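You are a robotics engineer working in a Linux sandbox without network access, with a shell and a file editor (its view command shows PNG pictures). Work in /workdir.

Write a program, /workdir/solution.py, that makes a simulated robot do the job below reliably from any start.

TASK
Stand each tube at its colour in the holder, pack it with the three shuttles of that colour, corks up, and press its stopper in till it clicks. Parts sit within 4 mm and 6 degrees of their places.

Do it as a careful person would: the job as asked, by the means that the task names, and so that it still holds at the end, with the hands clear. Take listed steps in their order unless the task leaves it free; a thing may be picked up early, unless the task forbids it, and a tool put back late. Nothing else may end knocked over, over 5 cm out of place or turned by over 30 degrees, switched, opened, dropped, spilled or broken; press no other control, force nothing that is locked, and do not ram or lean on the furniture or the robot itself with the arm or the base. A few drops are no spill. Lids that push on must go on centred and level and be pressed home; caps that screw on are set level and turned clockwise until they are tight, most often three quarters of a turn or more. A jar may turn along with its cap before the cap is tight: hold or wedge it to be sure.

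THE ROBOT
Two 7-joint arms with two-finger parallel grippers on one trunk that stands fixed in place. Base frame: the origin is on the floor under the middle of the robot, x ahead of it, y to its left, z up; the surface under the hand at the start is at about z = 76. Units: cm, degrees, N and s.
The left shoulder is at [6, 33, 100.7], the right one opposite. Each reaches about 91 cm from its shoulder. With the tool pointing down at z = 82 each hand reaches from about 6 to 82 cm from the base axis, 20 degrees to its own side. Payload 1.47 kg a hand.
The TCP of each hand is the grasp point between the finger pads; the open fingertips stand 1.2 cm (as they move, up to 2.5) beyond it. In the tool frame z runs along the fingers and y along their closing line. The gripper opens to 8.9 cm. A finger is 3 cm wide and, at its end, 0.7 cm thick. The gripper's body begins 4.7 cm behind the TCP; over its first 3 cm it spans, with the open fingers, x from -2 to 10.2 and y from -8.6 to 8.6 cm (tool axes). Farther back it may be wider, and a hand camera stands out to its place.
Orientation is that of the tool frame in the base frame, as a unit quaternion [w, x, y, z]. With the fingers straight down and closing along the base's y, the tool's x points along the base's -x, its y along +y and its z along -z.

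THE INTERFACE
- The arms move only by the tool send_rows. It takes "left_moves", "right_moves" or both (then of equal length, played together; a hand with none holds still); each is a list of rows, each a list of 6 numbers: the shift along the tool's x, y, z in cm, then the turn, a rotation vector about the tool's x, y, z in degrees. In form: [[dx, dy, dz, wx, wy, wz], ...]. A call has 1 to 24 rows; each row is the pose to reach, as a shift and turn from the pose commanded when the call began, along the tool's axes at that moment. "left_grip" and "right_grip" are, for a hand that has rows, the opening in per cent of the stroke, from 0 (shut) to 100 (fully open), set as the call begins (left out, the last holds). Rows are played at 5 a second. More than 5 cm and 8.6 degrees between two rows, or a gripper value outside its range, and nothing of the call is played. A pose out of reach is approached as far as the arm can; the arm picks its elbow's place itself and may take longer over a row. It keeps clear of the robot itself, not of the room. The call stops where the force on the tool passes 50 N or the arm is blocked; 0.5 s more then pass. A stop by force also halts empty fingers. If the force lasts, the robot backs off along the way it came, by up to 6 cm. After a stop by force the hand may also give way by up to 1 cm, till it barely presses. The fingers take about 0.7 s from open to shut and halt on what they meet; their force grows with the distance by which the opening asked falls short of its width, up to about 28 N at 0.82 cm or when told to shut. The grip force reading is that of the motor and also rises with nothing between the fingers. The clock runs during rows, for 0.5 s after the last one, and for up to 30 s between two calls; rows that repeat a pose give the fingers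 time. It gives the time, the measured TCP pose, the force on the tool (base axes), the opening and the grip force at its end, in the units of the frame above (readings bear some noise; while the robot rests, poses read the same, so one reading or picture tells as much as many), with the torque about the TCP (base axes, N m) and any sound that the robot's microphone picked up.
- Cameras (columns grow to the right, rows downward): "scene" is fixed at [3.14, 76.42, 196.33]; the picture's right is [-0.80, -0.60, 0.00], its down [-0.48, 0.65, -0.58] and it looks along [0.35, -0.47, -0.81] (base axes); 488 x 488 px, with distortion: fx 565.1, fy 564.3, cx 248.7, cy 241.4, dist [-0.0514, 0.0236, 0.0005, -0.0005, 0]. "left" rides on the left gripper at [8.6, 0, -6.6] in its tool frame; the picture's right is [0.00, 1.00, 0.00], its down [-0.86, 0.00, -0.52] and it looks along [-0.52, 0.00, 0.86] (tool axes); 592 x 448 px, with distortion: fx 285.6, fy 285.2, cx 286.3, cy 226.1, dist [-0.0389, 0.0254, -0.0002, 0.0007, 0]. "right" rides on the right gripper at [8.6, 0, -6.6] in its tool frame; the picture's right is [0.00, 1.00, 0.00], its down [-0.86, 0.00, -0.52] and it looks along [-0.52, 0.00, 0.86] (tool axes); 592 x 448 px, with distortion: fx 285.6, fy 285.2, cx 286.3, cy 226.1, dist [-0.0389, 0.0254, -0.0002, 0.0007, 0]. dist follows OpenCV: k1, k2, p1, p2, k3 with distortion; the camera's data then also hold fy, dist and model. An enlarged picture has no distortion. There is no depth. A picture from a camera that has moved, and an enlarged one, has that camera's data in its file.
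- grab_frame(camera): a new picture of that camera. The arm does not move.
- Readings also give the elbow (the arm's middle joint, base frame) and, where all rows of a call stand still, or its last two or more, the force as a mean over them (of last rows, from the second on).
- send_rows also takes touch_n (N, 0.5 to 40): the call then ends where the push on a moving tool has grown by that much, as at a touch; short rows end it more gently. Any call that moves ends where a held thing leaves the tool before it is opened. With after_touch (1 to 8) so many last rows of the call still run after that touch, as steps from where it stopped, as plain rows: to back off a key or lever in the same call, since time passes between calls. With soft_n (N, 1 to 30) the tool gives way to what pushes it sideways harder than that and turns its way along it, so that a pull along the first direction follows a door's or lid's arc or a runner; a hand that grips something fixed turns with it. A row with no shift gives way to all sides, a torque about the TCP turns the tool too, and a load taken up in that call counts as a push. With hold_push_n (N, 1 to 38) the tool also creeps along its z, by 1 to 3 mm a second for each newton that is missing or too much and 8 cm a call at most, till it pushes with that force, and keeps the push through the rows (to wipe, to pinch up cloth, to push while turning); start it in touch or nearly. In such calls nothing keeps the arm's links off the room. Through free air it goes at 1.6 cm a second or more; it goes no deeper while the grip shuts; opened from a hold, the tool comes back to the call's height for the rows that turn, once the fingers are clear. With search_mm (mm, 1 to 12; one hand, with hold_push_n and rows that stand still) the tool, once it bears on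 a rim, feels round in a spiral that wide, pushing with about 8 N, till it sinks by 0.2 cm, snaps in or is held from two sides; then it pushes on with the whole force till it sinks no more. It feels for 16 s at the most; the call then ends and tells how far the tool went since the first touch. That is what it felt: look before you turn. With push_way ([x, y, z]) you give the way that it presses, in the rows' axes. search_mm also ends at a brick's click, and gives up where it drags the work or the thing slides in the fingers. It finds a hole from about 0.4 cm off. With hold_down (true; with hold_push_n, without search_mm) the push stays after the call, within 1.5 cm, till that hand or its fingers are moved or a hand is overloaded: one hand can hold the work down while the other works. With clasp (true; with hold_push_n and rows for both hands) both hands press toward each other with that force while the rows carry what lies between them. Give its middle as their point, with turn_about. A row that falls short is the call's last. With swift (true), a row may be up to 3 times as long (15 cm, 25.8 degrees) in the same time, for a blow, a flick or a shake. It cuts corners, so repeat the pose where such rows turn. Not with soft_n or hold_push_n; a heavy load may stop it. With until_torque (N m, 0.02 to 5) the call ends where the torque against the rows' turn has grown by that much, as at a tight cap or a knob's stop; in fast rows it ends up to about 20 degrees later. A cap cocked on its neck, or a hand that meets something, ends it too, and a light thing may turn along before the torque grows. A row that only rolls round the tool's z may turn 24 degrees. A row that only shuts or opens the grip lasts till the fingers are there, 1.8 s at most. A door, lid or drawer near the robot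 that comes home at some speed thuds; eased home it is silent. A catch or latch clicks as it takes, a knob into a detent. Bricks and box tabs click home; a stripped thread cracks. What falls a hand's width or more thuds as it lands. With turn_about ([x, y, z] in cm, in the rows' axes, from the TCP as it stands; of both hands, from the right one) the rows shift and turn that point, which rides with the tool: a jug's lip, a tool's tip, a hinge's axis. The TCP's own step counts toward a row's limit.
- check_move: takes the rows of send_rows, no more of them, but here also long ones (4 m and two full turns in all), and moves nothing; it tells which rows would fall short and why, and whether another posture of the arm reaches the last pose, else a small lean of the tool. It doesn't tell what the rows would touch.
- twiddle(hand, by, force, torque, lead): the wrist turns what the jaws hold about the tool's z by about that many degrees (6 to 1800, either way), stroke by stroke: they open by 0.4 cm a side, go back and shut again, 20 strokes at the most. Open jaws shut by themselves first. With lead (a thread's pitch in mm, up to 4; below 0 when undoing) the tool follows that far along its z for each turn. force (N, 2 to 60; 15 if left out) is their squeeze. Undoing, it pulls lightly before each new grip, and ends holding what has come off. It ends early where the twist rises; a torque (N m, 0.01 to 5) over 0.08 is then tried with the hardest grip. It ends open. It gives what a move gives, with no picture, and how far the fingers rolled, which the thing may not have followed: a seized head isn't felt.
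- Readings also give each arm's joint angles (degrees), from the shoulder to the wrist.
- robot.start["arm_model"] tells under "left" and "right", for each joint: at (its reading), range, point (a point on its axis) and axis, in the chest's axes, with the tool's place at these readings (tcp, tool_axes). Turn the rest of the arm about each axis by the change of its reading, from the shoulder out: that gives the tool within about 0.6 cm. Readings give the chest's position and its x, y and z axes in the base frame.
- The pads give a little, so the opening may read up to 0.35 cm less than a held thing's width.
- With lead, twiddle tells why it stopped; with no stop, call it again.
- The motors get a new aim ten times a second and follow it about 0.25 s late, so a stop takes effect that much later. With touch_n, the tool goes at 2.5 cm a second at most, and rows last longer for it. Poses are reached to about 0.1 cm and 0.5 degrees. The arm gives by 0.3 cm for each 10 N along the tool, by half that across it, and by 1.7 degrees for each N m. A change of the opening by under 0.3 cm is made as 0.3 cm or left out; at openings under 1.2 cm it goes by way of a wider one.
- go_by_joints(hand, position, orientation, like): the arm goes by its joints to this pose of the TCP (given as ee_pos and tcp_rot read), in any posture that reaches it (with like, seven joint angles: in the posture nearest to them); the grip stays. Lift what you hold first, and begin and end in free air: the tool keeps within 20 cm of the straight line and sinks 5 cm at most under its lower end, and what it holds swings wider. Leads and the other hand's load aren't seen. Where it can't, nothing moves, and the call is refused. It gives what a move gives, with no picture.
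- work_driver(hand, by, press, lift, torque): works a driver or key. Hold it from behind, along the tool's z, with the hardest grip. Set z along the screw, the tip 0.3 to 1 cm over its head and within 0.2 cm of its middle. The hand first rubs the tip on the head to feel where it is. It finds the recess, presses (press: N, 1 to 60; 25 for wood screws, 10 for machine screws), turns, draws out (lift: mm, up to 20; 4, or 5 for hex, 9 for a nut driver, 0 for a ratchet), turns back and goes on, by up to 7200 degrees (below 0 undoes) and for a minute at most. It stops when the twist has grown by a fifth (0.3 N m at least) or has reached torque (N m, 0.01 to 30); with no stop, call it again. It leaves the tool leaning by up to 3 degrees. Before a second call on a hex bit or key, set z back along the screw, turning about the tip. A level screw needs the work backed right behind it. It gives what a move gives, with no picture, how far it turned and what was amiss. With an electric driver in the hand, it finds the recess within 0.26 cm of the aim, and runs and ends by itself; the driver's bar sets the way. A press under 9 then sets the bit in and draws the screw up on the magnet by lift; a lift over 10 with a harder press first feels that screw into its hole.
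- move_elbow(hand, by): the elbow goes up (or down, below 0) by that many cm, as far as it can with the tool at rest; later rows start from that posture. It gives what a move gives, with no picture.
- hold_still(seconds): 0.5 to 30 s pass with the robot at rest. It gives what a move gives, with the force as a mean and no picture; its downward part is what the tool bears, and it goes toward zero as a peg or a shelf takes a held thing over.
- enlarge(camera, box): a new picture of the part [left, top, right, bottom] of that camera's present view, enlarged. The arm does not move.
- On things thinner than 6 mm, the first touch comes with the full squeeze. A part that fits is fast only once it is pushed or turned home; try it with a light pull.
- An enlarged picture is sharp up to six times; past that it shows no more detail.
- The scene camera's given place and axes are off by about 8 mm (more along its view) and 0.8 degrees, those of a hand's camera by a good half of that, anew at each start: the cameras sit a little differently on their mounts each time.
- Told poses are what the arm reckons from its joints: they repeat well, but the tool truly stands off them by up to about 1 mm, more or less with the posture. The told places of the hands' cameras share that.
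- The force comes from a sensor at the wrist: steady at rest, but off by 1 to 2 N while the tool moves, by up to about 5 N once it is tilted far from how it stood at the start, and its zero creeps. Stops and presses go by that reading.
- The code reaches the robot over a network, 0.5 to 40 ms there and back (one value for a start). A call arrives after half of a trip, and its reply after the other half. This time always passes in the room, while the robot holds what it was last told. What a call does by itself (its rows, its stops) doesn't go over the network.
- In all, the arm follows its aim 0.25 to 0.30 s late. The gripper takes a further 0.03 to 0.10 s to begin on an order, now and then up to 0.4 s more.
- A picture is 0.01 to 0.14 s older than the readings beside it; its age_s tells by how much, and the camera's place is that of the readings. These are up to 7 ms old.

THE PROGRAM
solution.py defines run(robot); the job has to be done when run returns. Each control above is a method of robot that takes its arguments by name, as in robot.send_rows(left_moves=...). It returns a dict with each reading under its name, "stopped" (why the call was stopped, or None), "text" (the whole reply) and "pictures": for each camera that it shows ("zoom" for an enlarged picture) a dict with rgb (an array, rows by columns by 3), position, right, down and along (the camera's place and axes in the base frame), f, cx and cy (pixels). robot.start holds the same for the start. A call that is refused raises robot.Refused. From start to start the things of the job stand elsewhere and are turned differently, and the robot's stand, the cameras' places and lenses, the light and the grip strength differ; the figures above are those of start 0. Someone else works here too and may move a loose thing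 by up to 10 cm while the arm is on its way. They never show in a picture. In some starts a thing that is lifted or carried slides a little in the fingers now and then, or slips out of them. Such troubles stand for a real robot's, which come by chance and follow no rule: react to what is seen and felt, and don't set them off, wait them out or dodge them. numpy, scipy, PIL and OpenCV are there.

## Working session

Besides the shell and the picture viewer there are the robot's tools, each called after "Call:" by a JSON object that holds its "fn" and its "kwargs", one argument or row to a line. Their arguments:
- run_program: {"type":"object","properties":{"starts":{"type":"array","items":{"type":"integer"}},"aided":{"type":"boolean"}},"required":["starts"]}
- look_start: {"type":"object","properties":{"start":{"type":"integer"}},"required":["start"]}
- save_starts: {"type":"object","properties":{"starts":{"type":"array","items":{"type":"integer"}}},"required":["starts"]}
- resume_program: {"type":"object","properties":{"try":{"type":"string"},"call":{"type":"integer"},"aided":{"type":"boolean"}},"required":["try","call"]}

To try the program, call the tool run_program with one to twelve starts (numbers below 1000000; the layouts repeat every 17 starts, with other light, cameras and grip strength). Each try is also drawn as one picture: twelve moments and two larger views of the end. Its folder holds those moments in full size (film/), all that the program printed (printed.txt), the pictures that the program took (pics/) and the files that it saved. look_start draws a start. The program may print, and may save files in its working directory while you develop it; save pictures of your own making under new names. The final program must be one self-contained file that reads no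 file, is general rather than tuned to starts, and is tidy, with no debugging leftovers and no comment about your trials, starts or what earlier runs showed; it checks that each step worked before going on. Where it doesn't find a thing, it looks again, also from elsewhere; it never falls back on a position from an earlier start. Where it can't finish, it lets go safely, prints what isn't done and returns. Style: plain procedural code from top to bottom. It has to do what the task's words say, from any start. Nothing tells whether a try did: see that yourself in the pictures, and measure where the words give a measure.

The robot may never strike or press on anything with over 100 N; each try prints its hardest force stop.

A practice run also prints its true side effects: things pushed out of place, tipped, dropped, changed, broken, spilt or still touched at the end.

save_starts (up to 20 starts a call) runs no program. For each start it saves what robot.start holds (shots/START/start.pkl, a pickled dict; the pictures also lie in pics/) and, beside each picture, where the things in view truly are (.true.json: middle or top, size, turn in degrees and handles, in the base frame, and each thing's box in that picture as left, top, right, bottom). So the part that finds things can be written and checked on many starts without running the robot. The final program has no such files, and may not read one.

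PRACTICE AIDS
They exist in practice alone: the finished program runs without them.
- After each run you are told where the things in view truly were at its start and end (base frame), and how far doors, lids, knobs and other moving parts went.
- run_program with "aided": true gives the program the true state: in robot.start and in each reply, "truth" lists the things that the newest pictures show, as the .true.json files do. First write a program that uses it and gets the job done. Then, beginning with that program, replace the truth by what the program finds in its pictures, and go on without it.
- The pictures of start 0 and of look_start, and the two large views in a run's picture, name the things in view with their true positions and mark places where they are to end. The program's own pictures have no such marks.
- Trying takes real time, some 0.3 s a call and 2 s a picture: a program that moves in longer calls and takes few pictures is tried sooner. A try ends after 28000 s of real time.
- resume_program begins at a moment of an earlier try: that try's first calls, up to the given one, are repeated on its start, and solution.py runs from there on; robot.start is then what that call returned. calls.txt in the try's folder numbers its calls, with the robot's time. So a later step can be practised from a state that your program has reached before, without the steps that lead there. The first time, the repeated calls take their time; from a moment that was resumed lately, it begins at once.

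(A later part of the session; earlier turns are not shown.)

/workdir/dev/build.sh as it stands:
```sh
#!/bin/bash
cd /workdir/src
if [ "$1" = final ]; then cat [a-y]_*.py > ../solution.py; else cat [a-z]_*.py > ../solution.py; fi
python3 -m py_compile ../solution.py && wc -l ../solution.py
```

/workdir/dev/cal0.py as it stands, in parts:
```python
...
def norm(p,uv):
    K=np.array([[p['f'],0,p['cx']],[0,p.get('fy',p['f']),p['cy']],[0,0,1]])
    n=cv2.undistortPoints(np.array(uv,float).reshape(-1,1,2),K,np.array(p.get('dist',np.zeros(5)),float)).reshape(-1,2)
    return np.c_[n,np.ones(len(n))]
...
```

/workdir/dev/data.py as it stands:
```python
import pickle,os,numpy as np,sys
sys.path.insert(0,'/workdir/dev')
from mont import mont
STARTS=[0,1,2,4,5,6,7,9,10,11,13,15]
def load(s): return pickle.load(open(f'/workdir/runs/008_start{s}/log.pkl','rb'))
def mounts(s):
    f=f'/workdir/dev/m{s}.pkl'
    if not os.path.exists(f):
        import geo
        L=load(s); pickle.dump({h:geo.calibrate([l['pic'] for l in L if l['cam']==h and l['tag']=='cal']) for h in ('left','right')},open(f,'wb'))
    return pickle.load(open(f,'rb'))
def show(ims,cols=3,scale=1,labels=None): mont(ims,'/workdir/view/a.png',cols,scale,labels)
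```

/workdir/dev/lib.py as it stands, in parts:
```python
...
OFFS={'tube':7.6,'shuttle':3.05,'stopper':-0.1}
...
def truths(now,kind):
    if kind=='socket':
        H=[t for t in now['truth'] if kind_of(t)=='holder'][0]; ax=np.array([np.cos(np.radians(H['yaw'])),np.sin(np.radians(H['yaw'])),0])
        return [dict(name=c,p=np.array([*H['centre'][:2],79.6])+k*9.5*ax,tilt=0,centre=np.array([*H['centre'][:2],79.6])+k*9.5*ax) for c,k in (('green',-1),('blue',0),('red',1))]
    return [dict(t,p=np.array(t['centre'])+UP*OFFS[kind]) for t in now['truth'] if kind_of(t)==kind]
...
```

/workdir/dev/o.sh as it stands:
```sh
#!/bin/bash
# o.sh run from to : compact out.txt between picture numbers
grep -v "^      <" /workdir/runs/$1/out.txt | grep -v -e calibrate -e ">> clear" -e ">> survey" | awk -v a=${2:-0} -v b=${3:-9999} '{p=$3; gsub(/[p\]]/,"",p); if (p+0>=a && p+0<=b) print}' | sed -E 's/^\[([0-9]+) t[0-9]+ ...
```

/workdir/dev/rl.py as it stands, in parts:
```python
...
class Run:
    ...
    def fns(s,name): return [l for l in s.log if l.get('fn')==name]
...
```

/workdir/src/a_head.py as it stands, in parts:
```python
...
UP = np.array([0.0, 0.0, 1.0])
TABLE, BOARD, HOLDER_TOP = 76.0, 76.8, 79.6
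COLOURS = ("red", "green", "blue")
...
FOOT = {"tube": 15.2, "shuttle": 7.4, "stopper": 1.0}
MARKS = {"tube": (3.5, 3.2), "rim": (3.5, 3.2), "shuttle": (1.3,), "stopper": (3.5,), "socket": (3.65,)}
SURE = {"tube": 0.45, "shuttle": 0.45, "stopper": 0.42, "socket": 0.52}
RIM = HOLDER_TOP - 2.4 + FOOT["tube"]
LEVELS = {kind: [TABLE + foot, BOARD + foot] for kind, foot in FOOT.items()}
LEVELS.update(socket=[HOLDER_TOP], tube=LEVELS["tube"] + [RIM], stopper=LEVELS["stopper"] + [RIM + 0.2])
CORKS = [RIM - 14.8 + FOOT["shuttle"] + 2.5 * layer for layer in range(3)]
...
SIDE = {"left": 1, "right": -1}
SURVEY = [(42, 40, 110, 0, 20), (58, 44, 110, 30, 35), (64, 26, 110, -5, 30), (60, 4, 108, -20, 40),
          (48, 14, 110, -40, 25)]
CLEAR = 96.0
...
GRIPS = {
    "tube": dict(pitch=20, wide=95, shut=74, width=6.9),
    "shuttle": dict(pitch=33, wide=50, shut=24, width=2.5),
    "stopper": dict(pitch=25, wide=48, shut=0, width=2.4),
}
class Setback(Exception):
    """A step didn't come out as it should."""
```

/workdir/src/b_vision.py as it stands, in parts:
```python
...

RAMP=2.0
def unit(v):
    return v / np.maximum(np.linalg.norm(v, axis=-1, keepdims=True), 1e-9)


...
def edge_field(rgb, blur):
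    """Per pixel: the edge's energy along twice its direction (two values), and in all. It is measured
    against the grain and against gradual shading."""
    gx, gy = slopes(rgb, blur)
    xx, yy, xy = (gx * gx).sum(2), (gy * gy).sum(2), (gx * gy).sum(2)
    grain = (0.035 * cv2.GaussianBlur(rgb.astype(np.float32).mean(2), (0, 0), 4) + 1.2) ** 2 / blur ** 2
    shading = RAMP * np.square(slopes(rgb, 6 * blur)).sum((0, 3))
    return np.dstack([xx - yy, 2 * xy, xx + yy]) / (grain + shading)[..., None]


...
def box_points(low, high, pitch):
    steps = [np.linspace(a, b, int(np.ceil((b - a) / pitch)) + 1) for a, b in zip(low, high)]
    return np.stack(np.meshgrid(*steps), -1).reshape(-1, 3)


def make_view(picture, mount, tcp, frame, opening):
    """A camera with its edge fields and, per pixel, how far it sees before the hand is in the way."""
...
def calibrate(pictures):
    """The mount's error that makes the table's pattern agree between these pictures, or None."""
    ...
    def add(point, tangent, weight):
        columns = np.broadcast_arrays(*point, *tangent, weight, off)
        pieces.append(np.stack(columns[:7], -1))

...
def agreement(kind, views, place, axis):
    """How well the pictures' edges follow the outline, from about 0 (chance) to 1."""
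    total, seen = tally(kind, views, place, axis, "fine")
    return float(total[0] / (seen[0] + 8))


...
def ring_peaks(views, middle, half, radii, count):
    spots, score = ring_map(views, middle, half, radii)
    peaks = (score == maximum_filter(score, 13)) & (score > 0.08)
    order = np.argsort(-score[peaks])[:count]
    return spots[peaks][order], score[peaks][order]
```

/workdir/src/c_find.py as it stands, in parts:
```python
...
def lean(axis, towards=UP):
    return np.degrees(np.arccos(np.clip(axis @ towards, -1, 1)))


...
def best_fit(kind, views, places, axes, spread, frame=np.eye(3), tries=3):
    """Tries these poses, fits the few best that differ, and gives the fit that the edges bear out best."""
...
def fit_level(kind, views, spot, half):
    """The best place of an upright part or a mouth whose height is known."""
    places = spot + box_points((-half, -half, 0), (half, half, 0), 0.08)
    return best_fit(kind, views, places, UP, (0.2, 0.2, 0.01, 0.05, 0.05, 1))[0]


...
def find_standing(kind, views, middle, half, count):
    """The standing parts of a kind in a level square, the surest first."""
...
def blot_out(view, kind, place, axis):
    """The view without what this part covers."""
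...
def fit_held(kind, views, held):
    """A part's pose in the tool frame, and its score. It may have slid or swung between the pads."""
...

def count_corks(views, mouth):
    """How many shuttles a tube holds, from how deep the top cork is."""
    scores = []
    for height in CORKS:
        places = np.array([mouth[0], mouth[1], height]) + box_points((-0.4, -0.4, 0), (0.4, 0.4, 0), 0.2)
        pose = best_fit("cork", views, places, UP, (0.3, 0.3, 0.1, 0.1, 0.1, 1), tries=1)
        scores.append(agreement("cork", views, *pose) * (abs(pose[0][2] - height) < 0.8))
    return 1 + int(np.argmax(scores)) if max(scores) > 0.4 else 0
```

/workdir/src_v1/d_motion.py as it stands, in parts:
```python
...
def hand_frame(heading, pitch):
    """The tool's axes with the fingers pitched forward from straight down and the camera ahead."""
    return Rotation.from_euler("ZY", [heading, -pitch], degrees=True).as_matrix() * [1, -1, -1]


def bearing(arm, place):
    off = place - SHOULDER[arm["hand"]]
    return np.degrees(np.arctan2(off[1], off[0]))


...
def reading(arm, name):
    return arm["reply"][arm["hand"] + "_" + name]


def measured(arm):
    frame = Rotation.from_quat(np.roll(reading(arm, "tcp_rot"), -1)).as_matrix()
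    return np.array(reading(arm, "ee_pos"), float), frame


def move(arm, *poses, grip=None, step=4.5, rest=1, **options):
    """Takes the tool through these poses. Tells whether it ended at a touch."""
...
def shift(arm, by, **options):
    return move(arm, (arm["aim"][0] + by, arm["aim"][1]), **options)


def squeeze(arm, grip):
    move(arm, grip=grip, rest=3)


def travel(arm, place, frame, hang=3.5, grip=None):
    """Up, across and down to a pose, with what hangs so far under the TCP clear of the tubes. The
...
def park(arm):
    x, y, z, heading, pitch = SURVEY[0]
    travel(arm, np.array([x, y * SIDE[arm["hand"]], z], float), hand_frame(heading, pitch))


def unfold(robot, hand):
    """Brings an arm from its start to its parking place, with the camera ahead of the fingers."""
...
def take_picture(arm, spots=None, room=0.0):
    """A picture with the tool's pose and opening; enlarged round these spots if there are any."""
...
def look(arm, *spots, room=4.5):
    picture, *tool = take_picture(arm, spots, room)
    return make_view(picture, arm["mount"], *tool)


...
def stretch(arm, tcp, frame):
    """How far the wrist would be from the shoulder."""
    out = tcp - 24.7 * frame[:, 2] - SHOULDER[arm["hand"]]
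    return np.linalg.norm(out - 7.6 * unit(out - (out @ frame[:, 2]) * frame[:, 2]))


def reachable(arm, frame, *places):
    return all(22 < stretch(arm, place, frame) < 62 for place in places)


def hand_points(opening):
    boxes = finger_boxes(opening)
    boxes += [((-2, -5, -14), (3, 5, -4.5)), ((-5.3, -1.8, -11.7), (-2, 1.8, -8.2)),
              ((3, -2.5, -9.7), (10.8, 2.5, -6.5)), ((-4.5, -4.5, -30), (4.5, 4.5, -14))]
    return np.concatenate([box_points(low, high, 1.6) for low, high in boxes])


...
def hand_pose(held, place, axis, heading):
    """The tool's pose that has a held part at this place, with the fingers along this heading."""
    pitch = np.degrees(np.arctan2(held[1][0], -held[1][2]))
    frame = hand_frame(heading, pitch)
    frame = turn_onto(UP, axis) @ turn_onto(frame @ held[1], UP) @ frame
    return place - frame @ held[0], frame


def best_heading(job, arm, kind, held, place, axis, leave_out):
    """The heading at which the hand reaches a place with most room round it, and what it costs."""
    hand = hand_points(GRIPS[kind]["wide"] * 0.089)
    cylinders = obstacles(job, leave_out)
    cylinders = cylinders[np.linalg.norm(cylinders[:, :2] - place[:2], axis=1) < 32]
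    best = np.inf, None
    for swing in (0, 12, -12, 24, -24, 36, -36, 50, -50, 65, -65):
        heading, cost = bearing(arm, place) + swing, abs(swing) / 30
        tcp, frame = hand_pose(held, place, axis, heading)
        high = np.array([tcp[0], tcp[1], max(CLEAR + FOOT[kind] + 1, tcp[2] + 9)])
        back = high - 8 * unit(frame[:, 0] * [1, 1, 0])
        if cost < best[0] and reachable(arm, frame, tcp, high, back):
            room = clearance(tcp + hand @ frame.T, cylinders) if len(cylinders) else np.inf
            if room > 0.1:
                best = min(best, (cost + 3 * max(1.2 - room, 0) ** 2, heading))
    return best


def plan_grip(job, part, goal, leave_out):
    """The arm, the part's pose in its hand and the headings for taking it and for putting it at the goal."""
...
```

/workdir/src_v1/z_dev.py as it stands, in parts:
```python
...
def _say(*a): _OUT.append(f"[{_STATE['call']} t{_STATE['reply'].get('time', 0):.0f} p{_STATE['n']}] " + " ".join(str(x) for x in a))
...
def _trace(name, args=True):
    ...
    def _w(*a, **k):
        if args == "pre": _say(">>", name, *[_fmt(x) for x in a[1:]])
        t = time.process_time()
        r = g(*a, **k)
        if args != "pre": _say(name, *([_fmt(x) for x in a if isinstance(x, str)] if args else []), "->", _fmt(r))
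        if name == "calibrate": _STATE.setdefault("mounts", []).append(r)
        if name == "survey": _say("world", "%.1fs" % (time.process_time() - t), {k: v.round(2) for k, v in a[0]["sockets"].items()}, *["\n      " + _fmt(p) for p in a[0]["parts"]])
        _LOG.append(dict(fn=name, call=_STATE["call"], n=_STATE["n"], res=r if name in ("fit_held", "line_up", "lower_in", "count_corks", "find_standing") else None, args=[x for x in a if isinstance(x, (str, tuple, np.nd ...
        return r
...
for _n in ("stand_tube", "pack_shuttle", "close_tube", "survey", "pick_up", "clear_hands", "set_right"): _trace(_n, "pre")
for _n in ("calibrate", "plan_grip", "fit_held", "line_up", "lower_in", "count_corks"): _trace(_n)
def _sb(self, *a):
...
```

```bash
cd /workdir; python3 - <<'E'
p='src/a_head.py'; s=open(p).read()
s=s.replace('SURE = {"tube": 0.45, "shuttle": 0.45, "stopper": 0.42, "socket": 0.52}','SURE = {"tube": 0.45, "shuttle": 0.33, "stopper": 0.38, "socket": 0.52}')
s=s.replace('LEVELS = {kind','SEATED = {"tube": RIM, "shuttle": RIM + 0.8, "stopper": RIM + 0.2}\nLEVELS = {kind')
open(p,'w').write(s)
p='src/b_vision.py'; s=open(p).read()
s=s.replace("RAMP=2.0\n","").replace("RAMP * np","2 * np")
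open(p,'w').write(s)
p='src/d_motion.py'; s=open(p).read()
old=s[s.index('def reachable('):s.index('def hand_points(')]
s=s.replace(old,'''def strain(arm, frame, *places):
    """The cost of reaching these places: none well inside the arm's range, endless outside it."""
    lengths = [stretch(arm, place, frame) for place in places]
    return max(max(lengths) - 59, 0) * 0.7 if min(lengths) > 22 and max(lengths) < 63.3 else np.inf


''')
s=s.replace('''        back = high - 8 * unit(frame[:, 0] * [1, 1, 0])
        if cost < best[0] and reachable(arm, frame, tcp, high, back):
''','''        cost += strain(arm, frame, tcp, high, high - 8 * unit(frame[:, 0] * [1, 1, 0]))
        if cost < best[0]:
''')
open(p,'w').write(s)
p='src/c_find.py'; s=open(p).read()
old=s[s.index('def count_corks('):]
s=s.replace(old,'''def count_corks(views, mouth):
    """How many shuttles a tube holds, from how deep the top cork is."""
    places = [fit_level("cork", views, np.array([mouth[0], mouth[1], height]), 0.48) for height in CORKS]
    scores = [agreement("cork", views, place, UP) for place in places]
    return (1 + int(np.argmax(scores)) if max(scores) > 0.25 else 0), scores
''')
open(p,'w').write(s)
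E
cat > src/e_job.py <<'E'


# ---------------------------------------------------------------- the steps of the job

def survey(job):
    """Looks over the table with both hands and notes where everything is."""
    views, aside = [], [(0, 0), (-4, 5), (2, -5)][job["surveys"] % 3]
    job["surveys"] += 1
    for arm in job["arms"]:
        side, shots = SIDE[arm["hand"]], []
        for x, y, z, heading, pitch in SURVEY:
            place = np.array([x + aside[0], (y + aside[1]) * side, z], float)
            move(arm, (place, hand_frame(heading * side, pitch)), grip=15, rest=2)
            shots.append(take_picture(arm))
        park(arm)
        if arm["mount"] is None:
            arm["mount"] = calibrate([shot[0] for shot in shots])
        if arm["mount"] is not None:
            views += [make_view(picture, arm["mount"], *tool) for picture, *tool in shots]
    if any(arm["mount"] is None for arm in job["arms"]):
        raise Setback("a hand's camera couldn't be set against the table")

    def search(kind, height, count):
        return find_standing(kind, views, np.array([62, 5, height]), np.array([28, 64]), count)

    for socket in search("socket", HOLDER_TOP, 5)[::-1]:
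        if socket["colour"]:
            job["sockets"][socket["colour"]] = socket["place"]
    job["parts"] = (search("tube", BOARD + FOOT["tube"], 5) + search("shuttle", BOARD + FOOT["shuttle"], 18)
                    + search("stopper", BOARD + FOOT["stopper"], 7) + search("stopper", SEATED["stopper"], 3))


def take_arm(job, arm):
    """Parks the other arm if it was the last one at work."""
    if job["busy"] is not None and job["busy"] is not arm:
        park(job["busy"])
    job["busy"] = arm


def at_height(place, height):
    return np.array([place[0], place[1], height])


def pick_up(job, part, spot, leave_out=None):
    """Looks at a part closely, takes it and lifts it, to go to a spot. Gives the arm that holds it,
    or None if the part turns out to be of another colour."""
    kind, grip = part["kind"], GRIPS[part["kind"]]
    arm, held, heading = plan_grip(job, part, at_height(spot, SEATED[kind]), leave_out)
    take_arm(job, arm)
    tcp, frame = hand_pose(held, part["place"], part["axis"], heading)
    ahead = unit(frame[:, 0] * [1, 1, 0])
    above = at_height(tcp, max(CLEAR + 3.5, tcp[2] + 7))
    travel(arm, above - 7 * ahead + 8 * np.cross(ahead, UP) * SIDE[arm["hand"]], frame, grip=grip["wide"])
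    views = [look(arm, part["place"], part["place"] - FOOT[kind] * part["axis"] / 2, room=6)]
    move(arm, (above, frame), (tcp + 6 * UP, frame), step=3)
    views.append(look(arm, part["place"], room=4))
    found = find_standing(kind, views, part["place"], 1.5, 2)
    if not found:
        job["blanks"].append(part["place"])
        raise Setback(f"the {kind} isn't where it was")
    if found[0]["colour"] not in (None, part["colour"]):
        part["colour"] = found[0]["colour"]
        return None
    part.update(place=found[0]["place"], axis=found[0]["axis"])
    tcp, frame = hand_pose(held, part["place"], part["axis"], heading)
    move(arm, (tcp + 4 * part["axis"], frame))
    if move(arm, (tcp, frame), step=1, touch_n=4) and np.linalg.norm(arm["aim"][0] - tcp) > 0.4:
        raise Setback(f"the fingers met something beside the {kind}")
    view = look(arm, part["place"], part["place"] - FOOT[kind] * part["axis"], room=3.6)
    places = part["place"] + box_points((-0.4, -0.4, 0), (0.4, 0.4, 0), 0.1)
    seen = best_fit(kind, [view], places, part["axis"], (0.2, 0.2, 0.1, 1, 1, 1))
    if agreement(kind, [view], *seen) < 0.25:
        raise Setback(f"the {kind} isn't between the fingers")
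    squeeze(arm, grip["shut"])
    if abs(reading(arm, "opening") - grip["width"]) > 0.25:
        raise Setback(f"the fingers didn't close on the {kind}")
    arm["held"] = dict(part=part, pose=held, heading=heading)
    job["parts"] = [other for other in job["parts"] if other is not part]
    shift(arm, 3 * UP, step=1.5, rest=0)
    return arm


def foot_error(view, held, kind, mouth):
    """How far the mouth lies, across, from the foot of the held part."""
    foot = view["tcp"] + view["frame"] @ (held[0] - FOOT[kind] * held[1])
    return (mouth - foot) * [1, 1, 0]


def line_up(job, arm, target, mouth, leave_out):
    """Brings the held part upright over a socket's or tube's mouth, its foot 0.8 cm above it. Gives
    the mouth's place as it is seen now."""
    grasp, kind = arm["held"], arm["held"]["part"]["kind"]
    stand = FOOT[kind] * UP
    for _ in range(4):
        heading = best_heading(job, arm, kind, grasp["pose"], at_height(mouth, SEATED[kind]), UP, leave_out)[1]
        if heading is None:
            raise Setback(f"no room for the hand at the {target}")
        tcp, frame = hand_pose(grasp["pose"], at_height(mouth, CLEAR) + stand, UP, heading)
        ahead, views = unit(frame[:, 0] * [1, 1, 0]), []
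        for offset in (6 * np.cross(ahead, UP) * -SIDE[arm["hand"]] - 7 * ahead, -8 * ahead):
            travel(arm, tcp + offset, frame, hang=tcp[2] - CLEAR)
            views.append(look(arm, mouth, tcp + offset + frame @ grasp["pose"][0], room=4))
        held, score = fit_held(kind, views, grasp["pose"])
        if score < 0.25:
            continue
        swung, grasp["pose"] = lean(held[1], grasp["pose"][1]), held
        views = [blot_out(view, kind, view["tcp"] + frame @ held[0], frame @ held[1]) for view in views]
        spots = ring_peaks(views, mouth, 2.0, MARKS[target], 1)[0]
        mouth = fit_level(target, views, spots[0] if len(spots) else mouth, 0.48)
        if agreement(target, views, mouth, UP) < 0.35:
            raise Setback(f"the {target} isn't where it was")
        if swung > 6:
            continue
        tcp, frame = hand_pose(held, mouth + stand + 0.8 * UP, UP, heading)
        move(arm, (at_height(tcp, arm["aim"][0][2]), frame), (tcp, frame), step=3)
        view = look(arm, mouth, mouth + stand, room=3.7)
        error = foot_error(view, held, kind, mouth)
        if np.linalg.norm(foot_error(view, fit_held(kind, [view], held)[0], kind, mouth) - error) < 0.25:
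            shift(arm, error)
            return mouth
    raise Setback(f"the {kind} couldn't be lined up with the {target}")


def lower_in(job, arm, target, mouth, leave_out, depth, enough, touch):
    """Lowers the held part into a mouth, by this depth or till it touches at least so far in."""
    for nudge in (0, 0, 0.12, -0.12):
        mouth = line_up(job, arm, target, mouth, leave_out)
        if nudge:
            shift(arm, nudge * unit(arm["aim"][1][:, 0] * [1, 1, 0]))
        level = arm["aim"][0][2] - 0.8
        shift(arm, -(depth + 0.8) * UP, step=0.5, touch_n=touch)
        if level - arm["aim"][0][2] > enough:
            return mouth, level - arm["aim"][0][2]
        shift(arm, 2 * UP)
    raise Setback(f"the part kept catching on the {target}'s edge")


def let_go(arm, grip):
    squeeze(arm, grip)
    arm["held"] = None


def look_down(arm, place, back):
    """A view from above, with the camera so far behind a place."""
    frame = arm["aim"][1]
    spot = place - frame @ arm["lens"]["at"] - back * unit(frame[:, 0] * [1, 1, 0])
    travel(arm, at_height(spot, CLEAR + 4.5), frame, hang=4.5)
    return look(arm, place, room=4.2)


def the_part(job, kind, colour):
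    """The loose part of this kind and colour to take next: a sure one before a doubtful one, then the nearest."""
    def doubt(part):
        blanks = sum(np.linalg.norm(part["place"] - place) < 1 for place in job["blanks"])
        return blanks, part["colour"] != colour, part["score"] < SURE[kind] + 0.04, part["place"][0]

    found = [part for part in job["parts"] if part["kind"] == kind and part["colour"] in (colour, None)
             and (kind == "tube" or part["place"][2] < RIM - 5)]
    if not found:
        raise Setback(f"no {kind} found" if colour is None else f"no {colour} {kind} found")
    return min(found, key=doubt)


def stand_tube(job, colour):
    if colour not in job["sockets"]:
        raise Setback(f"no {colour} socket found")
    arm = None
    while arm is None:
        tube, socket = the_part(job, "tube", colour), job["sockets"][colour]
        if np.linalg.norm((tube["place"] - socket)[:2]) < 0.7:
            return
        arm = pick_up(job, tube, socket)
    job["sockets"][colour] = socket = lower_in(job, arm, "socket", socket, None, 3.0, 1.9, 5)[0]
    let_go(arm, 92)
    views = [look_down(arm, at_height(socket, RIM), 0)]
    place = fit_level("rim", views, at_height(socket, RIM), 0.48)
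    if agreement("rim", views, place, UP) < 0.35:
        raise Setback(f"the {colour} tube doesn't stand in its socket")
    job["parts"].append(dict(tube, place=place, axis=UP, colour=colour))


def pack_shuttle(job, colour):
    tube, arm = the_part(job, "tube", colour), None
    while arm is None:
        arm = pick_up(job, the_part(job, "shuttle", colour), tube["place"], tube)
    tube["place"] = mouth = lower_in(job, arm, "rim", at_height(tube["place"], RIM), tube, 6.6, 3.0, 3)[0]
    let_go(arm, 38)
    job["packed"][colour] += 1
    count_corks([look_down(arm, mouth, 1.5), look_down(arm, mouth, -1.5)], mouth)


def close_tube(job, colour):
    tube = the_part(job, "tube", colour)
    arm = pick_up(job, the_part(job, "stopper", None), tube["place"], tube)
    mouth = lower_in(job, arm, "rim", at_height(tube["place"], RIM), tube, 1.2, 0.3, 4)[0]
    clicked = "snap" in arm["reply"]["text"]
    for _ in range(10):
        shift(arm, -0.2 * UP)
        clicked = clicked or "snap" in arm["reply"]["text"]
        if reading(arm, "contact_force")[2] > (24 if clicked else 36):
            break
    shift(arm, (measured(arm)[0][2] - arm["aim"][0][2]) * UP)
    if not clicked:
        raise Setback(f"the {colour} tube's stopper didn't click")
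    let_go(arm, 48)
    job["closed"].add(colour)
    job["parts"] += find_standing("stopper", [look_down(arm, mouth, 0)], at_height(mouth, SEATED["stopper"]), 1.0, 1)


def clear_hands(job):
    """After a setback: puts back what a hand still holds, and parks the arms."""
    arm = job["busy"]
    if arm is None:
        return
    held, arm["held"] = arm["held"], None
    if held and abs(reading(arm, "opening") - GRIPS[held["part"]["kind"]]["width"]) < 0.15:
        part = held["part"]
        tcp, frame = hand_pose(held["pose"], part["place"], part["axis"], held["heading"])
        travel(arm, tcp + 2 * UP, frame, hang=FOOT[part["kind"]] + 2)
        shift(arm, -2.2 * UP, step=0.5, touch_n=3)
    squeeze(arm, min(reading(arm, "opening") / 0.089 + 16, 100))
    park(arm)
    job["busy"] = None


def run(robot):
    job = dict(arms=[unfold(robot, hand) for hand in SIDE], busy=None, sockets={}, parts=[], surveys=0, blanks=[],
               packed=dict.fromkeys(COLOURS, 0), closed=set())
    best, idle = -1, 0
    while idle < 2:
        try:
            clear_hands(job)
            survey(job)
            for colour in COLOURS:
                stand_tube(job, colour)
            for layer in range(3):
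                for colour in COLOURS:
                    if job["packed"][colour] == layer:
                        pack_shuttle(job, colour)
            for colour in COLOURS:
                if colour not in job["closed"]:
                    close_tube(job, colour)
            break
        except Setback as why:
            progress = sum(job["packed"].values()) + len(job["closed"]) - sum(p["place"][2] < RIM - 0.2 for p in job["parts"] if p["kind"] == "tube") + 3
            best, idle = max(best, progress), 0 if progress > best else idle + 1
    else:
        print("not done:", job["packed"], job["closed"])
    clear_hands(job)
E
sed -i 's/"line_up", "lower_in", "count_corks"): _trace/"line_up", "lower_in", "count_corks", "find_standing"): _trace/' src/z_dev.py
python3 - <<'E'
p='/workdir/src/z_dev.py'; s=open(p).read()
s=s.replace('''if args != "pre": _say(name''','''if args != "pre" and not (name == "find_standing" and len(a[1]) > 3): _say(name''')
open(p,'w').write(s)
E
dev/build.sh; cd dev; cat > t18.py <<'E'
from rl import *
for name in ('011_start0','011_start9'):
    r=Run(name)
    for l in r.fns('count_corks'): print(count_corks([r.view(l['n']-1),r.view(l['n'])],l['args'][0]))
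E
python3 t18.py; cat t7.py | head -30
```

```text
1022 ../solution.py
(0, [0.17794075806474507, 0.056761187625211755, 0.13220924228705883])
(0, [0.2183479650017029, 0.11938865943829774, 0.15421663712349332])
(0, [0.20800102418273986, 0.10808711956177867, 0.03546652303267691])
(1, [0.38004070795301637, 0.11350616257312095, 0.08079494905332302])
from lib import *
from base1 import frame as fr
print(np.abs(hand_frame(30,35)-fr(30,35)).max())
for s in STARTS:
    L=load(s); X=mounts(s); T=alltruth(L); t0=time.time()
    views=[V(l,X) for l in L[:5]+L[11:16]]
    def search(kind,height,count): return find_standing(kind, views, np.array([62, 5, height]), np.array([28, 64]), count)
    job=dict(arms=[dict(hand=h) for h in SIDE],sockets={})
    out=[]; F={}
    for kind,h,n in (('socket',79.6,6),('tube',92,6),('shuttle',84.2,24),('stopper',77.8,10)):
        F[kind]=f=search(kind,h,n); tr=truths(T,kind); e=[]
        for t in tr:
            g=min(f,key=lambda g:np.linalg.norm(g['place']-t['p'])); e.append([np.linalg.norm(g['place']-g['axis']*OFFS.get(kind,0)-t['centre']),abs(lean(g['axis'])-t['tilt']),-g['score'],kind!='stopper' and (g['colour'] or '-') not in t['name']])
        out.append(f"{kind} {len(f)} {np.max(e,0)}")
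    t1=time.time()
    job['sockets']={f['colour']:f['place'] for f in F['socket'][::-1]}; job['parts']=F['tube']+F['shuttle']+F['stopper']; pl=[]
    for c in COLOURS:
        t=the_part(job,'tube',c); g=np.r_[job['sockets'][c][:2],RIM]; a,held,hd=plan_grip(job,t,g,None); pl.append((a['hand'][0],round(np.degrees(np.arctan2(held[1][0],-held[1][2]))),round(hd-bearing(a,t['place'])))); t['place']=g
    for k,cs in (('shuttle',COLOURS*3),('stopper',COLOURS)):
      for c in cs:
        t=the_part(job,'tube',c); p=the_part(job,k,c if k=='shuttle' else None); a,held,hd=plan_grip(job,p,t['place']+0.5*UP,t); pl.append((a['hand'][0],round(np.degrees(np.arctan2(held[1][0],-held[1][2]))),round(hd-bearing(a,p['place'])))); job['parts']=[q for q in job['parts'] if q is not p]
    print(s,*out,round(t1-t0,1),round(time.time()-t1,1)); print('    ',' '.join('%s%d/%d'%p for p in pl))
```

```bash
cd /workdir/dev; ls ../shots | tr '\n' ' '; cat > t7.py <<'E'
from lib import *
import json,glob
for s in range(17):
    T=dict(truth=[])
    for f in glob.glob(f'/workdir/shots/{s}/pics/*scene*.true.json'):
        d=json.load(open(f)); T['truth']+=d if isinstance(d,list) else d.get('things',d.get('truth'))
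    job=dict(arms=[dict(hand=h) for h in SIDE],blanks=[]); t1=time.time()
    job['sockets']={t['name']:t['p'] for t in truths(T,'socket')}
    job['parts']=[dict(kind=k,place=t['p'],axis=UP,score=1,colour=([c for c in COLOURS if c in t['name']]+[None])[0]) for k in OFFS for t in truths(T,k)]; pl=[]; n=len(job['parts'])
    def plan(p,g,lo):
        try: a,held,hd=plan_grip(job,p,at_height(g,SEATED[p['kind']]),lo); pl.append('%s%d/%d'%(a['hand'][0],round(np.degrees(np.arctan2(held[1][0],-held[1][2]))),round(hd-bearing(a,p['place']))))
        except Setback: pl.append('XXX')
    for c in COLOURS:
        t=the_part(job,'tube',c); plan(t,job['sockets'][c],None); t['place']=at_height(job['sockets'][c],RIM)
    for k,cs in (('shuttle',COLOURS*3),('stopper',COLOURS)):
      for c in cs:
        t=the_part(job,'tube',c)
        try: p=the_part(job,k,c if k=='shuttle' else None)
        except Setback: continue
        plan(p,t['place'],t); job['parts']=[q for q in job['parts'] if q is not p]
    print(s,n,*pl)
E
python3 t7.py
```

```text
0 1 10 11 12 13 14 15 16 2 3 4 5 6 7 8 9 0 15 l20/24 l20/0 l20/0 r28/12 r33/0 r33/0 r33/0 r33/0 r33/0 r33/0 r33/0 r33/0 l25/0 l25/0 l25/0
1 15 l20/-36 l30/0 l20/0 r33/0 r33/0 r33/0 r33/0 r33/0 r33/0 r33/0 r33/0 r33/0 l25/0 l25/0 l25/0
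2 15 l20/-36 l35/0 l30/0 r33/0 r33/0 r33/0 r33/0 r33/0 r33/0 r33/0 r33/0 r33/0 l25/0 l30/0 l25/0
3 15 l20/36 l40/0 l20/0 r33/0 r38/0 r33/0 r33/0 r38/0 r33/0 r33/0 r38/0 r33/0 l25/0 l30/0 l25/0
4 15 l20/-24 l20/0 l20/0 r33/0 r33/12 r33/0 r33/0 r33/0 r33/0 r33/0 r33/0 r33/0 l25/0 l25/0 l25/0
5 15 l20/36 l20/0 l20/0 r33/0 r33/0 r33/0 r33/0 r33/0 r33/0 r33/0 r33/0 r33/0 l25/0 l25/0 l25/0
6 15 l25/-24 l20/0 l20/0 r33/0 r33/0 r33/0 r33/0 r33/0 r33/0 r33/0 r33/0 r33/0 l25/0 l25/0 l25/0
7 15 l40/-50 l20/0 l20/0 r33/0 r33/0 r33/0 r33/0 r33/0 r33/0 r33/0 r33/0 r33/0 l30/0 l25/0 l25/0
8 15 l20/24 l20/0 l20/0 r33/0 r33/0 r33/0 r33/0 r33/0 r33/0 r33/0 r33/0 r33/0 l25/0 l25/0 l25/0
9 15 l20/24 l25/0 l25/0 r33/0 l33/0 r33/0 r33/0 r53/0 r33/0 r43/0 r53/0 r33/0 l25/0 l25/0 l25/0
10 15 l20/-36 l40/0 l25/0 r33/0 r38/0 r33/0 r33/0 r38/0 r33/0 r33/0 r38/0 r33/0 l25/0 l35/0 l25/0
11 15 l20/36 l30/0 l20/0 r33/0 r33/0 r33/0 r33/0 r33/0 r33/0 r33/0 r33/0 r33/0 l25/12 l25/0 l25/0
12 15 l25/12 l20/0 l20/0 r33/0 r33/0 r33/0 r33/0 r33/0 r33/0 r33/0 r33/0 r33/0 l25/0 l25/0 l25/0
13 15 l20/24 l20/0 l20/0 r33/0 r43/0 r33/0 r33/0 r43/0 r33/0 r33/0 r43/0 r33/0 l25/0 l25/0 l25/0
14 15 l20/24 l20/0 l20/0 r33/0 r33/0 r33/0 r33/0 r33/0 r33/0 r33/0 r33/0 r33/0 l25/0 l25/0 l25/0
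15 15 l35/-24 l20/0 l25/0 r38/0 r33/0 r33/0 r38/0 r33/0 r33/0 r38/0 r33/0 r33/0 l25/0 l25/0 l25/0
16 15 l20/-36 l35/0 l20/0 r33/0 r33/0 r33/0 r33/0 r33/0 r33/0 r33/0 r33/0 r33/0 l25/0 l30/0 l25/0
```

```bash
cd /workdir; dev/build.sh; cat >> solution.py <<'E'
_st,_ps,_ct=stand_tube,pack_shuttle,close_tube
def stand_tube(j,c):
    if c=="red": _st(j,c)
def pack_shuttle(j,c):
    if c=="red" and j["packed"][c]==0: _ps(j,c)
def close_tube(j,c):
    if c=="red": _ct(j,c)
E
```

```text
1022 ../solution.py
```

Call:
{"fn": "run_program", "kwargs": {
  "starts": [1],
  "aided": true
}}

```text
start 1: the program ran to its end; ended at 167 s after 103 calls; force stops 0; side effects: none; picture: runs/012_start1/film.png
truly, at the start (base frame, cm): tube holder middle [59.1, 1.7, 77.8], turned 168.0 degrees; short green tube middle [63.8, 28.4, 84.4], turned -88.0 degrees; green-band shuttle middle [55.2, -14.3, 81.1], turned 6.0 degrees; green-band shuttle middle [64.6, -32.4, 81.1], turned 93.0 degrees; green-band shuttle middle [72.0, -24.2, 81.1], turned 93.0 degrees; short blue tube middle [63.1, 47.4, 84.4], turned -88.0 degrees; blue-band shuttle middle [56.5, -28.1, 81.1], turned 4.0 degrees; blue-band shuttle middle [63.6, -13.1, 81.1], turned 3.0 degrees; blue-band shuttle middle [73.3, -37.5, 80.9], turned 63.0 degrees; short red tube middle [63.4, 37.9, 84.4], turned -88.0 degrees; red-band shuttle middle [53.1, -36.5, 80.8], turned 88.0 degrees; red-band shuttle middle [64.2, -24.6, 81.1], turned 93.0 degrees; red-band shuttle middle [74.4, -13.5, 80.9], turned 100.0 degrees; white tube stopper middle [50.8, 50.7, 78.0], turned -162.0 degrees; white tube stopper middle [54.8, 37.6, 78.0], turned 92.0 degrees; white tube stopper middle [53.7, 25.4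, 78.0], turned -57.0 degrees
truly, at the end (base frame, cm): tube holder middle [59.1, 1.7, 77.8], turned 168.0 degrees; short green tube middle [63.8, 28.4, 84.4], turned -88.0 degrees; green-band shuttle middle [55.2, -14.3, 81.1], turned 6.0 degrees; green-band shuttle middle [64.6, -32.4, 81.1], turned 93.0 degrees; green-band shuttle middle [72.0, -24.2, 81.1], turned 93.0 degrees; short blue tube middle [63.1, 47.4, 84.4], turned -88.0 degrees; blue-band shuttle middle [56.5, -28.1, 81.1], turned 4.0 degrees; blue-band shuttle middle [63.6, -13.1, 81.1], turned 3.0 degrees; blue-band shuttle middle [73.3, -37.5, 80.9], turned 63.0 degrees; short red tube middle [49.7, 3.6, 84.8], turned -91.0 degrees; red-band shuttle middle [49.7, 3.6, 81.9], turned 133.0 degrees; red-band shuttle middle [64.2, -24.6, 81.1], turned 93.0 degrees; red-band shuttle middle [74.4, -13.5, 80.9], turned 100.0 degrees; white tube stopper middle [49.7, 3.6, 92.9], turned 140.0 degrees; white tube stopper middle [54.8, 37.6, 78.0], turned 92.0 degrees; white tube stopper middle [53.7, 25.4, 78.0], turned -57.0 degrees
[]
```

```bash
cd /workdir; dev/o.sh 012_start1 | cut -c1-140; cd dev; python3 - <<'E'
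from rl import *
r=Run('012_start1')
for l in r.log:
    if 'now' in l and 'close_tube' in l['stack'][-3:] and 'time' in l['now'] or 'now' in l and 'lower_in' in l['stack'][-3:] and 'time' in l['now']: print(l['call'],l['stack'][-3],l['now']['left_ee_pos'],l['now']['left_contact_force'],l['now']['left_opening'],l['heard'])
E
```

```text
26:10 world 34.2s {'blue': ([59.25, 1.65, 79.6 ]), 'green': ([68.48, -0.3 , 79.6 ]), 'red': ([49.96, 3.54, 79.6 ])} 
26:10 >> stand_tube red
26:10 >> pick_up <tube red [63.51 38. 92. ] lean 0.0 s0.75> [49.96 3.54 79.6 ]
26:10 plan_grip -> [left, [ 0.27 0. -0.75] p20.0 r0.0, -31.03]
30:12 find_standing tube -> [<tube red [63.46 37.97 92. ] lean 0.0 s0.69>]
39:15 fit_held tube -> [[ 0.09 0.1 -0.81] p20.0 r-0.3, 0.70]
41:16 fit_held tube -> [[ 0.08 0.09 -0.81] p20.1 r-0.4, 0.63]
42:16 line_up socket -> [50.01 3.61 79.6 ]
43:16 lower_in socket -> [[50.01 3.61 79.6 ], 2.40]
46:17 >> pack_shuttle red
46:17 >> pick_up <shuttle red [ 52.65 -36.9 83.95] lean 11.4 s0.43> [49.85 3.61 92.4 ] <tube red [49.85 3.61 92.4 ] lean 0.0 s0.75>
46:17 plan_grip -> [right, [-0.73 0. 1.87] p33.0 r0.0, -4.77]
51:19 find_standing shuttle -> [<shuttle red [ 52.66 -36.95 83.77] lean 10.3 s0.57>]
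60:22 fit_held shuttle -> [[-0.77 0.02 1.82] p33.2 r0.5, 0.59]
62:23 fit_held shuttle -> [[-0.77 0.03 1.81] p33.2 r0.7, 0.54]
63:23 line_up rim -> [49.82 3.49 92.4 ]
64:23 lower_in rim -> [[49.82 3.49 92.4 ], 6.60]
69:25 count_corks -> [0, [0.18, 0.09, 0.12]]
69:25 >> close_tube red
69:25 >> pick_up <stopper None [50.89 50.79 77.8 ] lean 0.0 s0.79> [49.82 3.49 92.4 ] <tube red [49.82 3.49 92.4 ] lean 0.0 s0.75>
69:25 plan_grip -> [left, [-1.33 0. 2.85] p25.0 r0.0, 21.62]
74:27 find_standing stopper -> [<stopper None [50.89 50.71 77.86] lean 0.7 s0.77>]
83:30 fit_held stopper -> [[-1.48 0.11 2.7 ] p25.3 r0.0, 0.63]
85:31 fit_held stopper -> [[-1.48 0.11 2.66] p25.4 r0.0, 0.64]
86:31 line_up rim -> [49.88 3.61 92.4 ]
87:31 lower_in rim -> [[49.88 3.61 92.4 ], 0.72]
96:31 ['heard: snap']
101:32 find_standing stopper -> [<stopper None [49.8 3.68 92.6 ] lean 0.0 s0.76>]
40 lower_in [50.26, 3.55, 94.83] [0.4, 0.8, -0.1] 6.75 []
43 lower_in [49.94, 3.57, 91.61] [0.2, 0.2, 0.3] 6.75 []
61 lower_in [41.95, 40.12, 109.72] [0.4, 0.7, 0.5] 8.16 []
64 lower_in [41.95, 40.13, 109.72] [0.5, 0.3, 0.4] 8.16 []
73 close_tube [50.88, 50.75, 86.59] [0.3, 0.2, 0.3] 4.23 []
75 close_tube [51.02, 50.54, 84.65] [-0.1, 0.4, 0.5] 4.23 []
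76 close_tube [50.97, 50.63, 80.69] [0.1, 0.2, 0.6] 4.23 []
84 lower_in [50.06, 3.62, 97.26] [0.2, 0.3, 0.2] 2.4 []
87 lower_in [49.9, 3.56, 95.75] [0.0, 0.4, 0.6] 2.4 []
88 close_tube [49.91, 3.54, 95.74] [-0.6, 0.4, 3.0] 2.4 []
89 close_tube [49.94, 3.51, 95.73] [-1.1, 1.1, 5.9] 2.4 []
90 close_tube [49.91, 3.51, 95.72] [-1.3, 1.5, 8.6] 2.4 []
91 close_tube [49.94, 3.48, 95.71] [-1.9, 1.2, 10.7] 2.4 []
92 close_tube [49.97, 3.47, 95.72] [-2.3, 1.9, 12.3] 2.4 []
93 close_tube [50.02, 3.45, 95.72] [-3.1, 2.6, 16.1] 2.4 []
94 close_tube [50.02, 3.45, 95.72] [-3.3, 2.5, 17.2] 2.4 []
95 close_tube [50.06, 3.43, 95.71] [-3.6, 2.8, 19.3] 2.4 []
96 close_tube [50.05, 3.44, 95.62] [-4.9, 3.4, 22.5] 2.4 ['heard: snap']
97 close_tube [50.17, 3.41, 95.65] [-5.0, 4.1, 24.7] 2.4 []
98 close_tube [49.86, 3.65, 95.63] [0.6, 0.3, 0.2] 2.4 []
```

```bash
cd /workdir; sed -i 's/    for _ in range(10):\n        shift(arm, -0.2/XX/' src/e_job.py; python3 - <<'E'
p='/workdir/src/e_job.py'; s=open(p).read()
s=s.replace("""    for _ in range(10):
        shift(arm, -0.2 * UP)""","""    for _ in range(14):
        shift(arm, -0.3 * UP)""")
open(p,'w').write(s)
E
dev/build.sh
```

```text
1022 ../solution.py
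```

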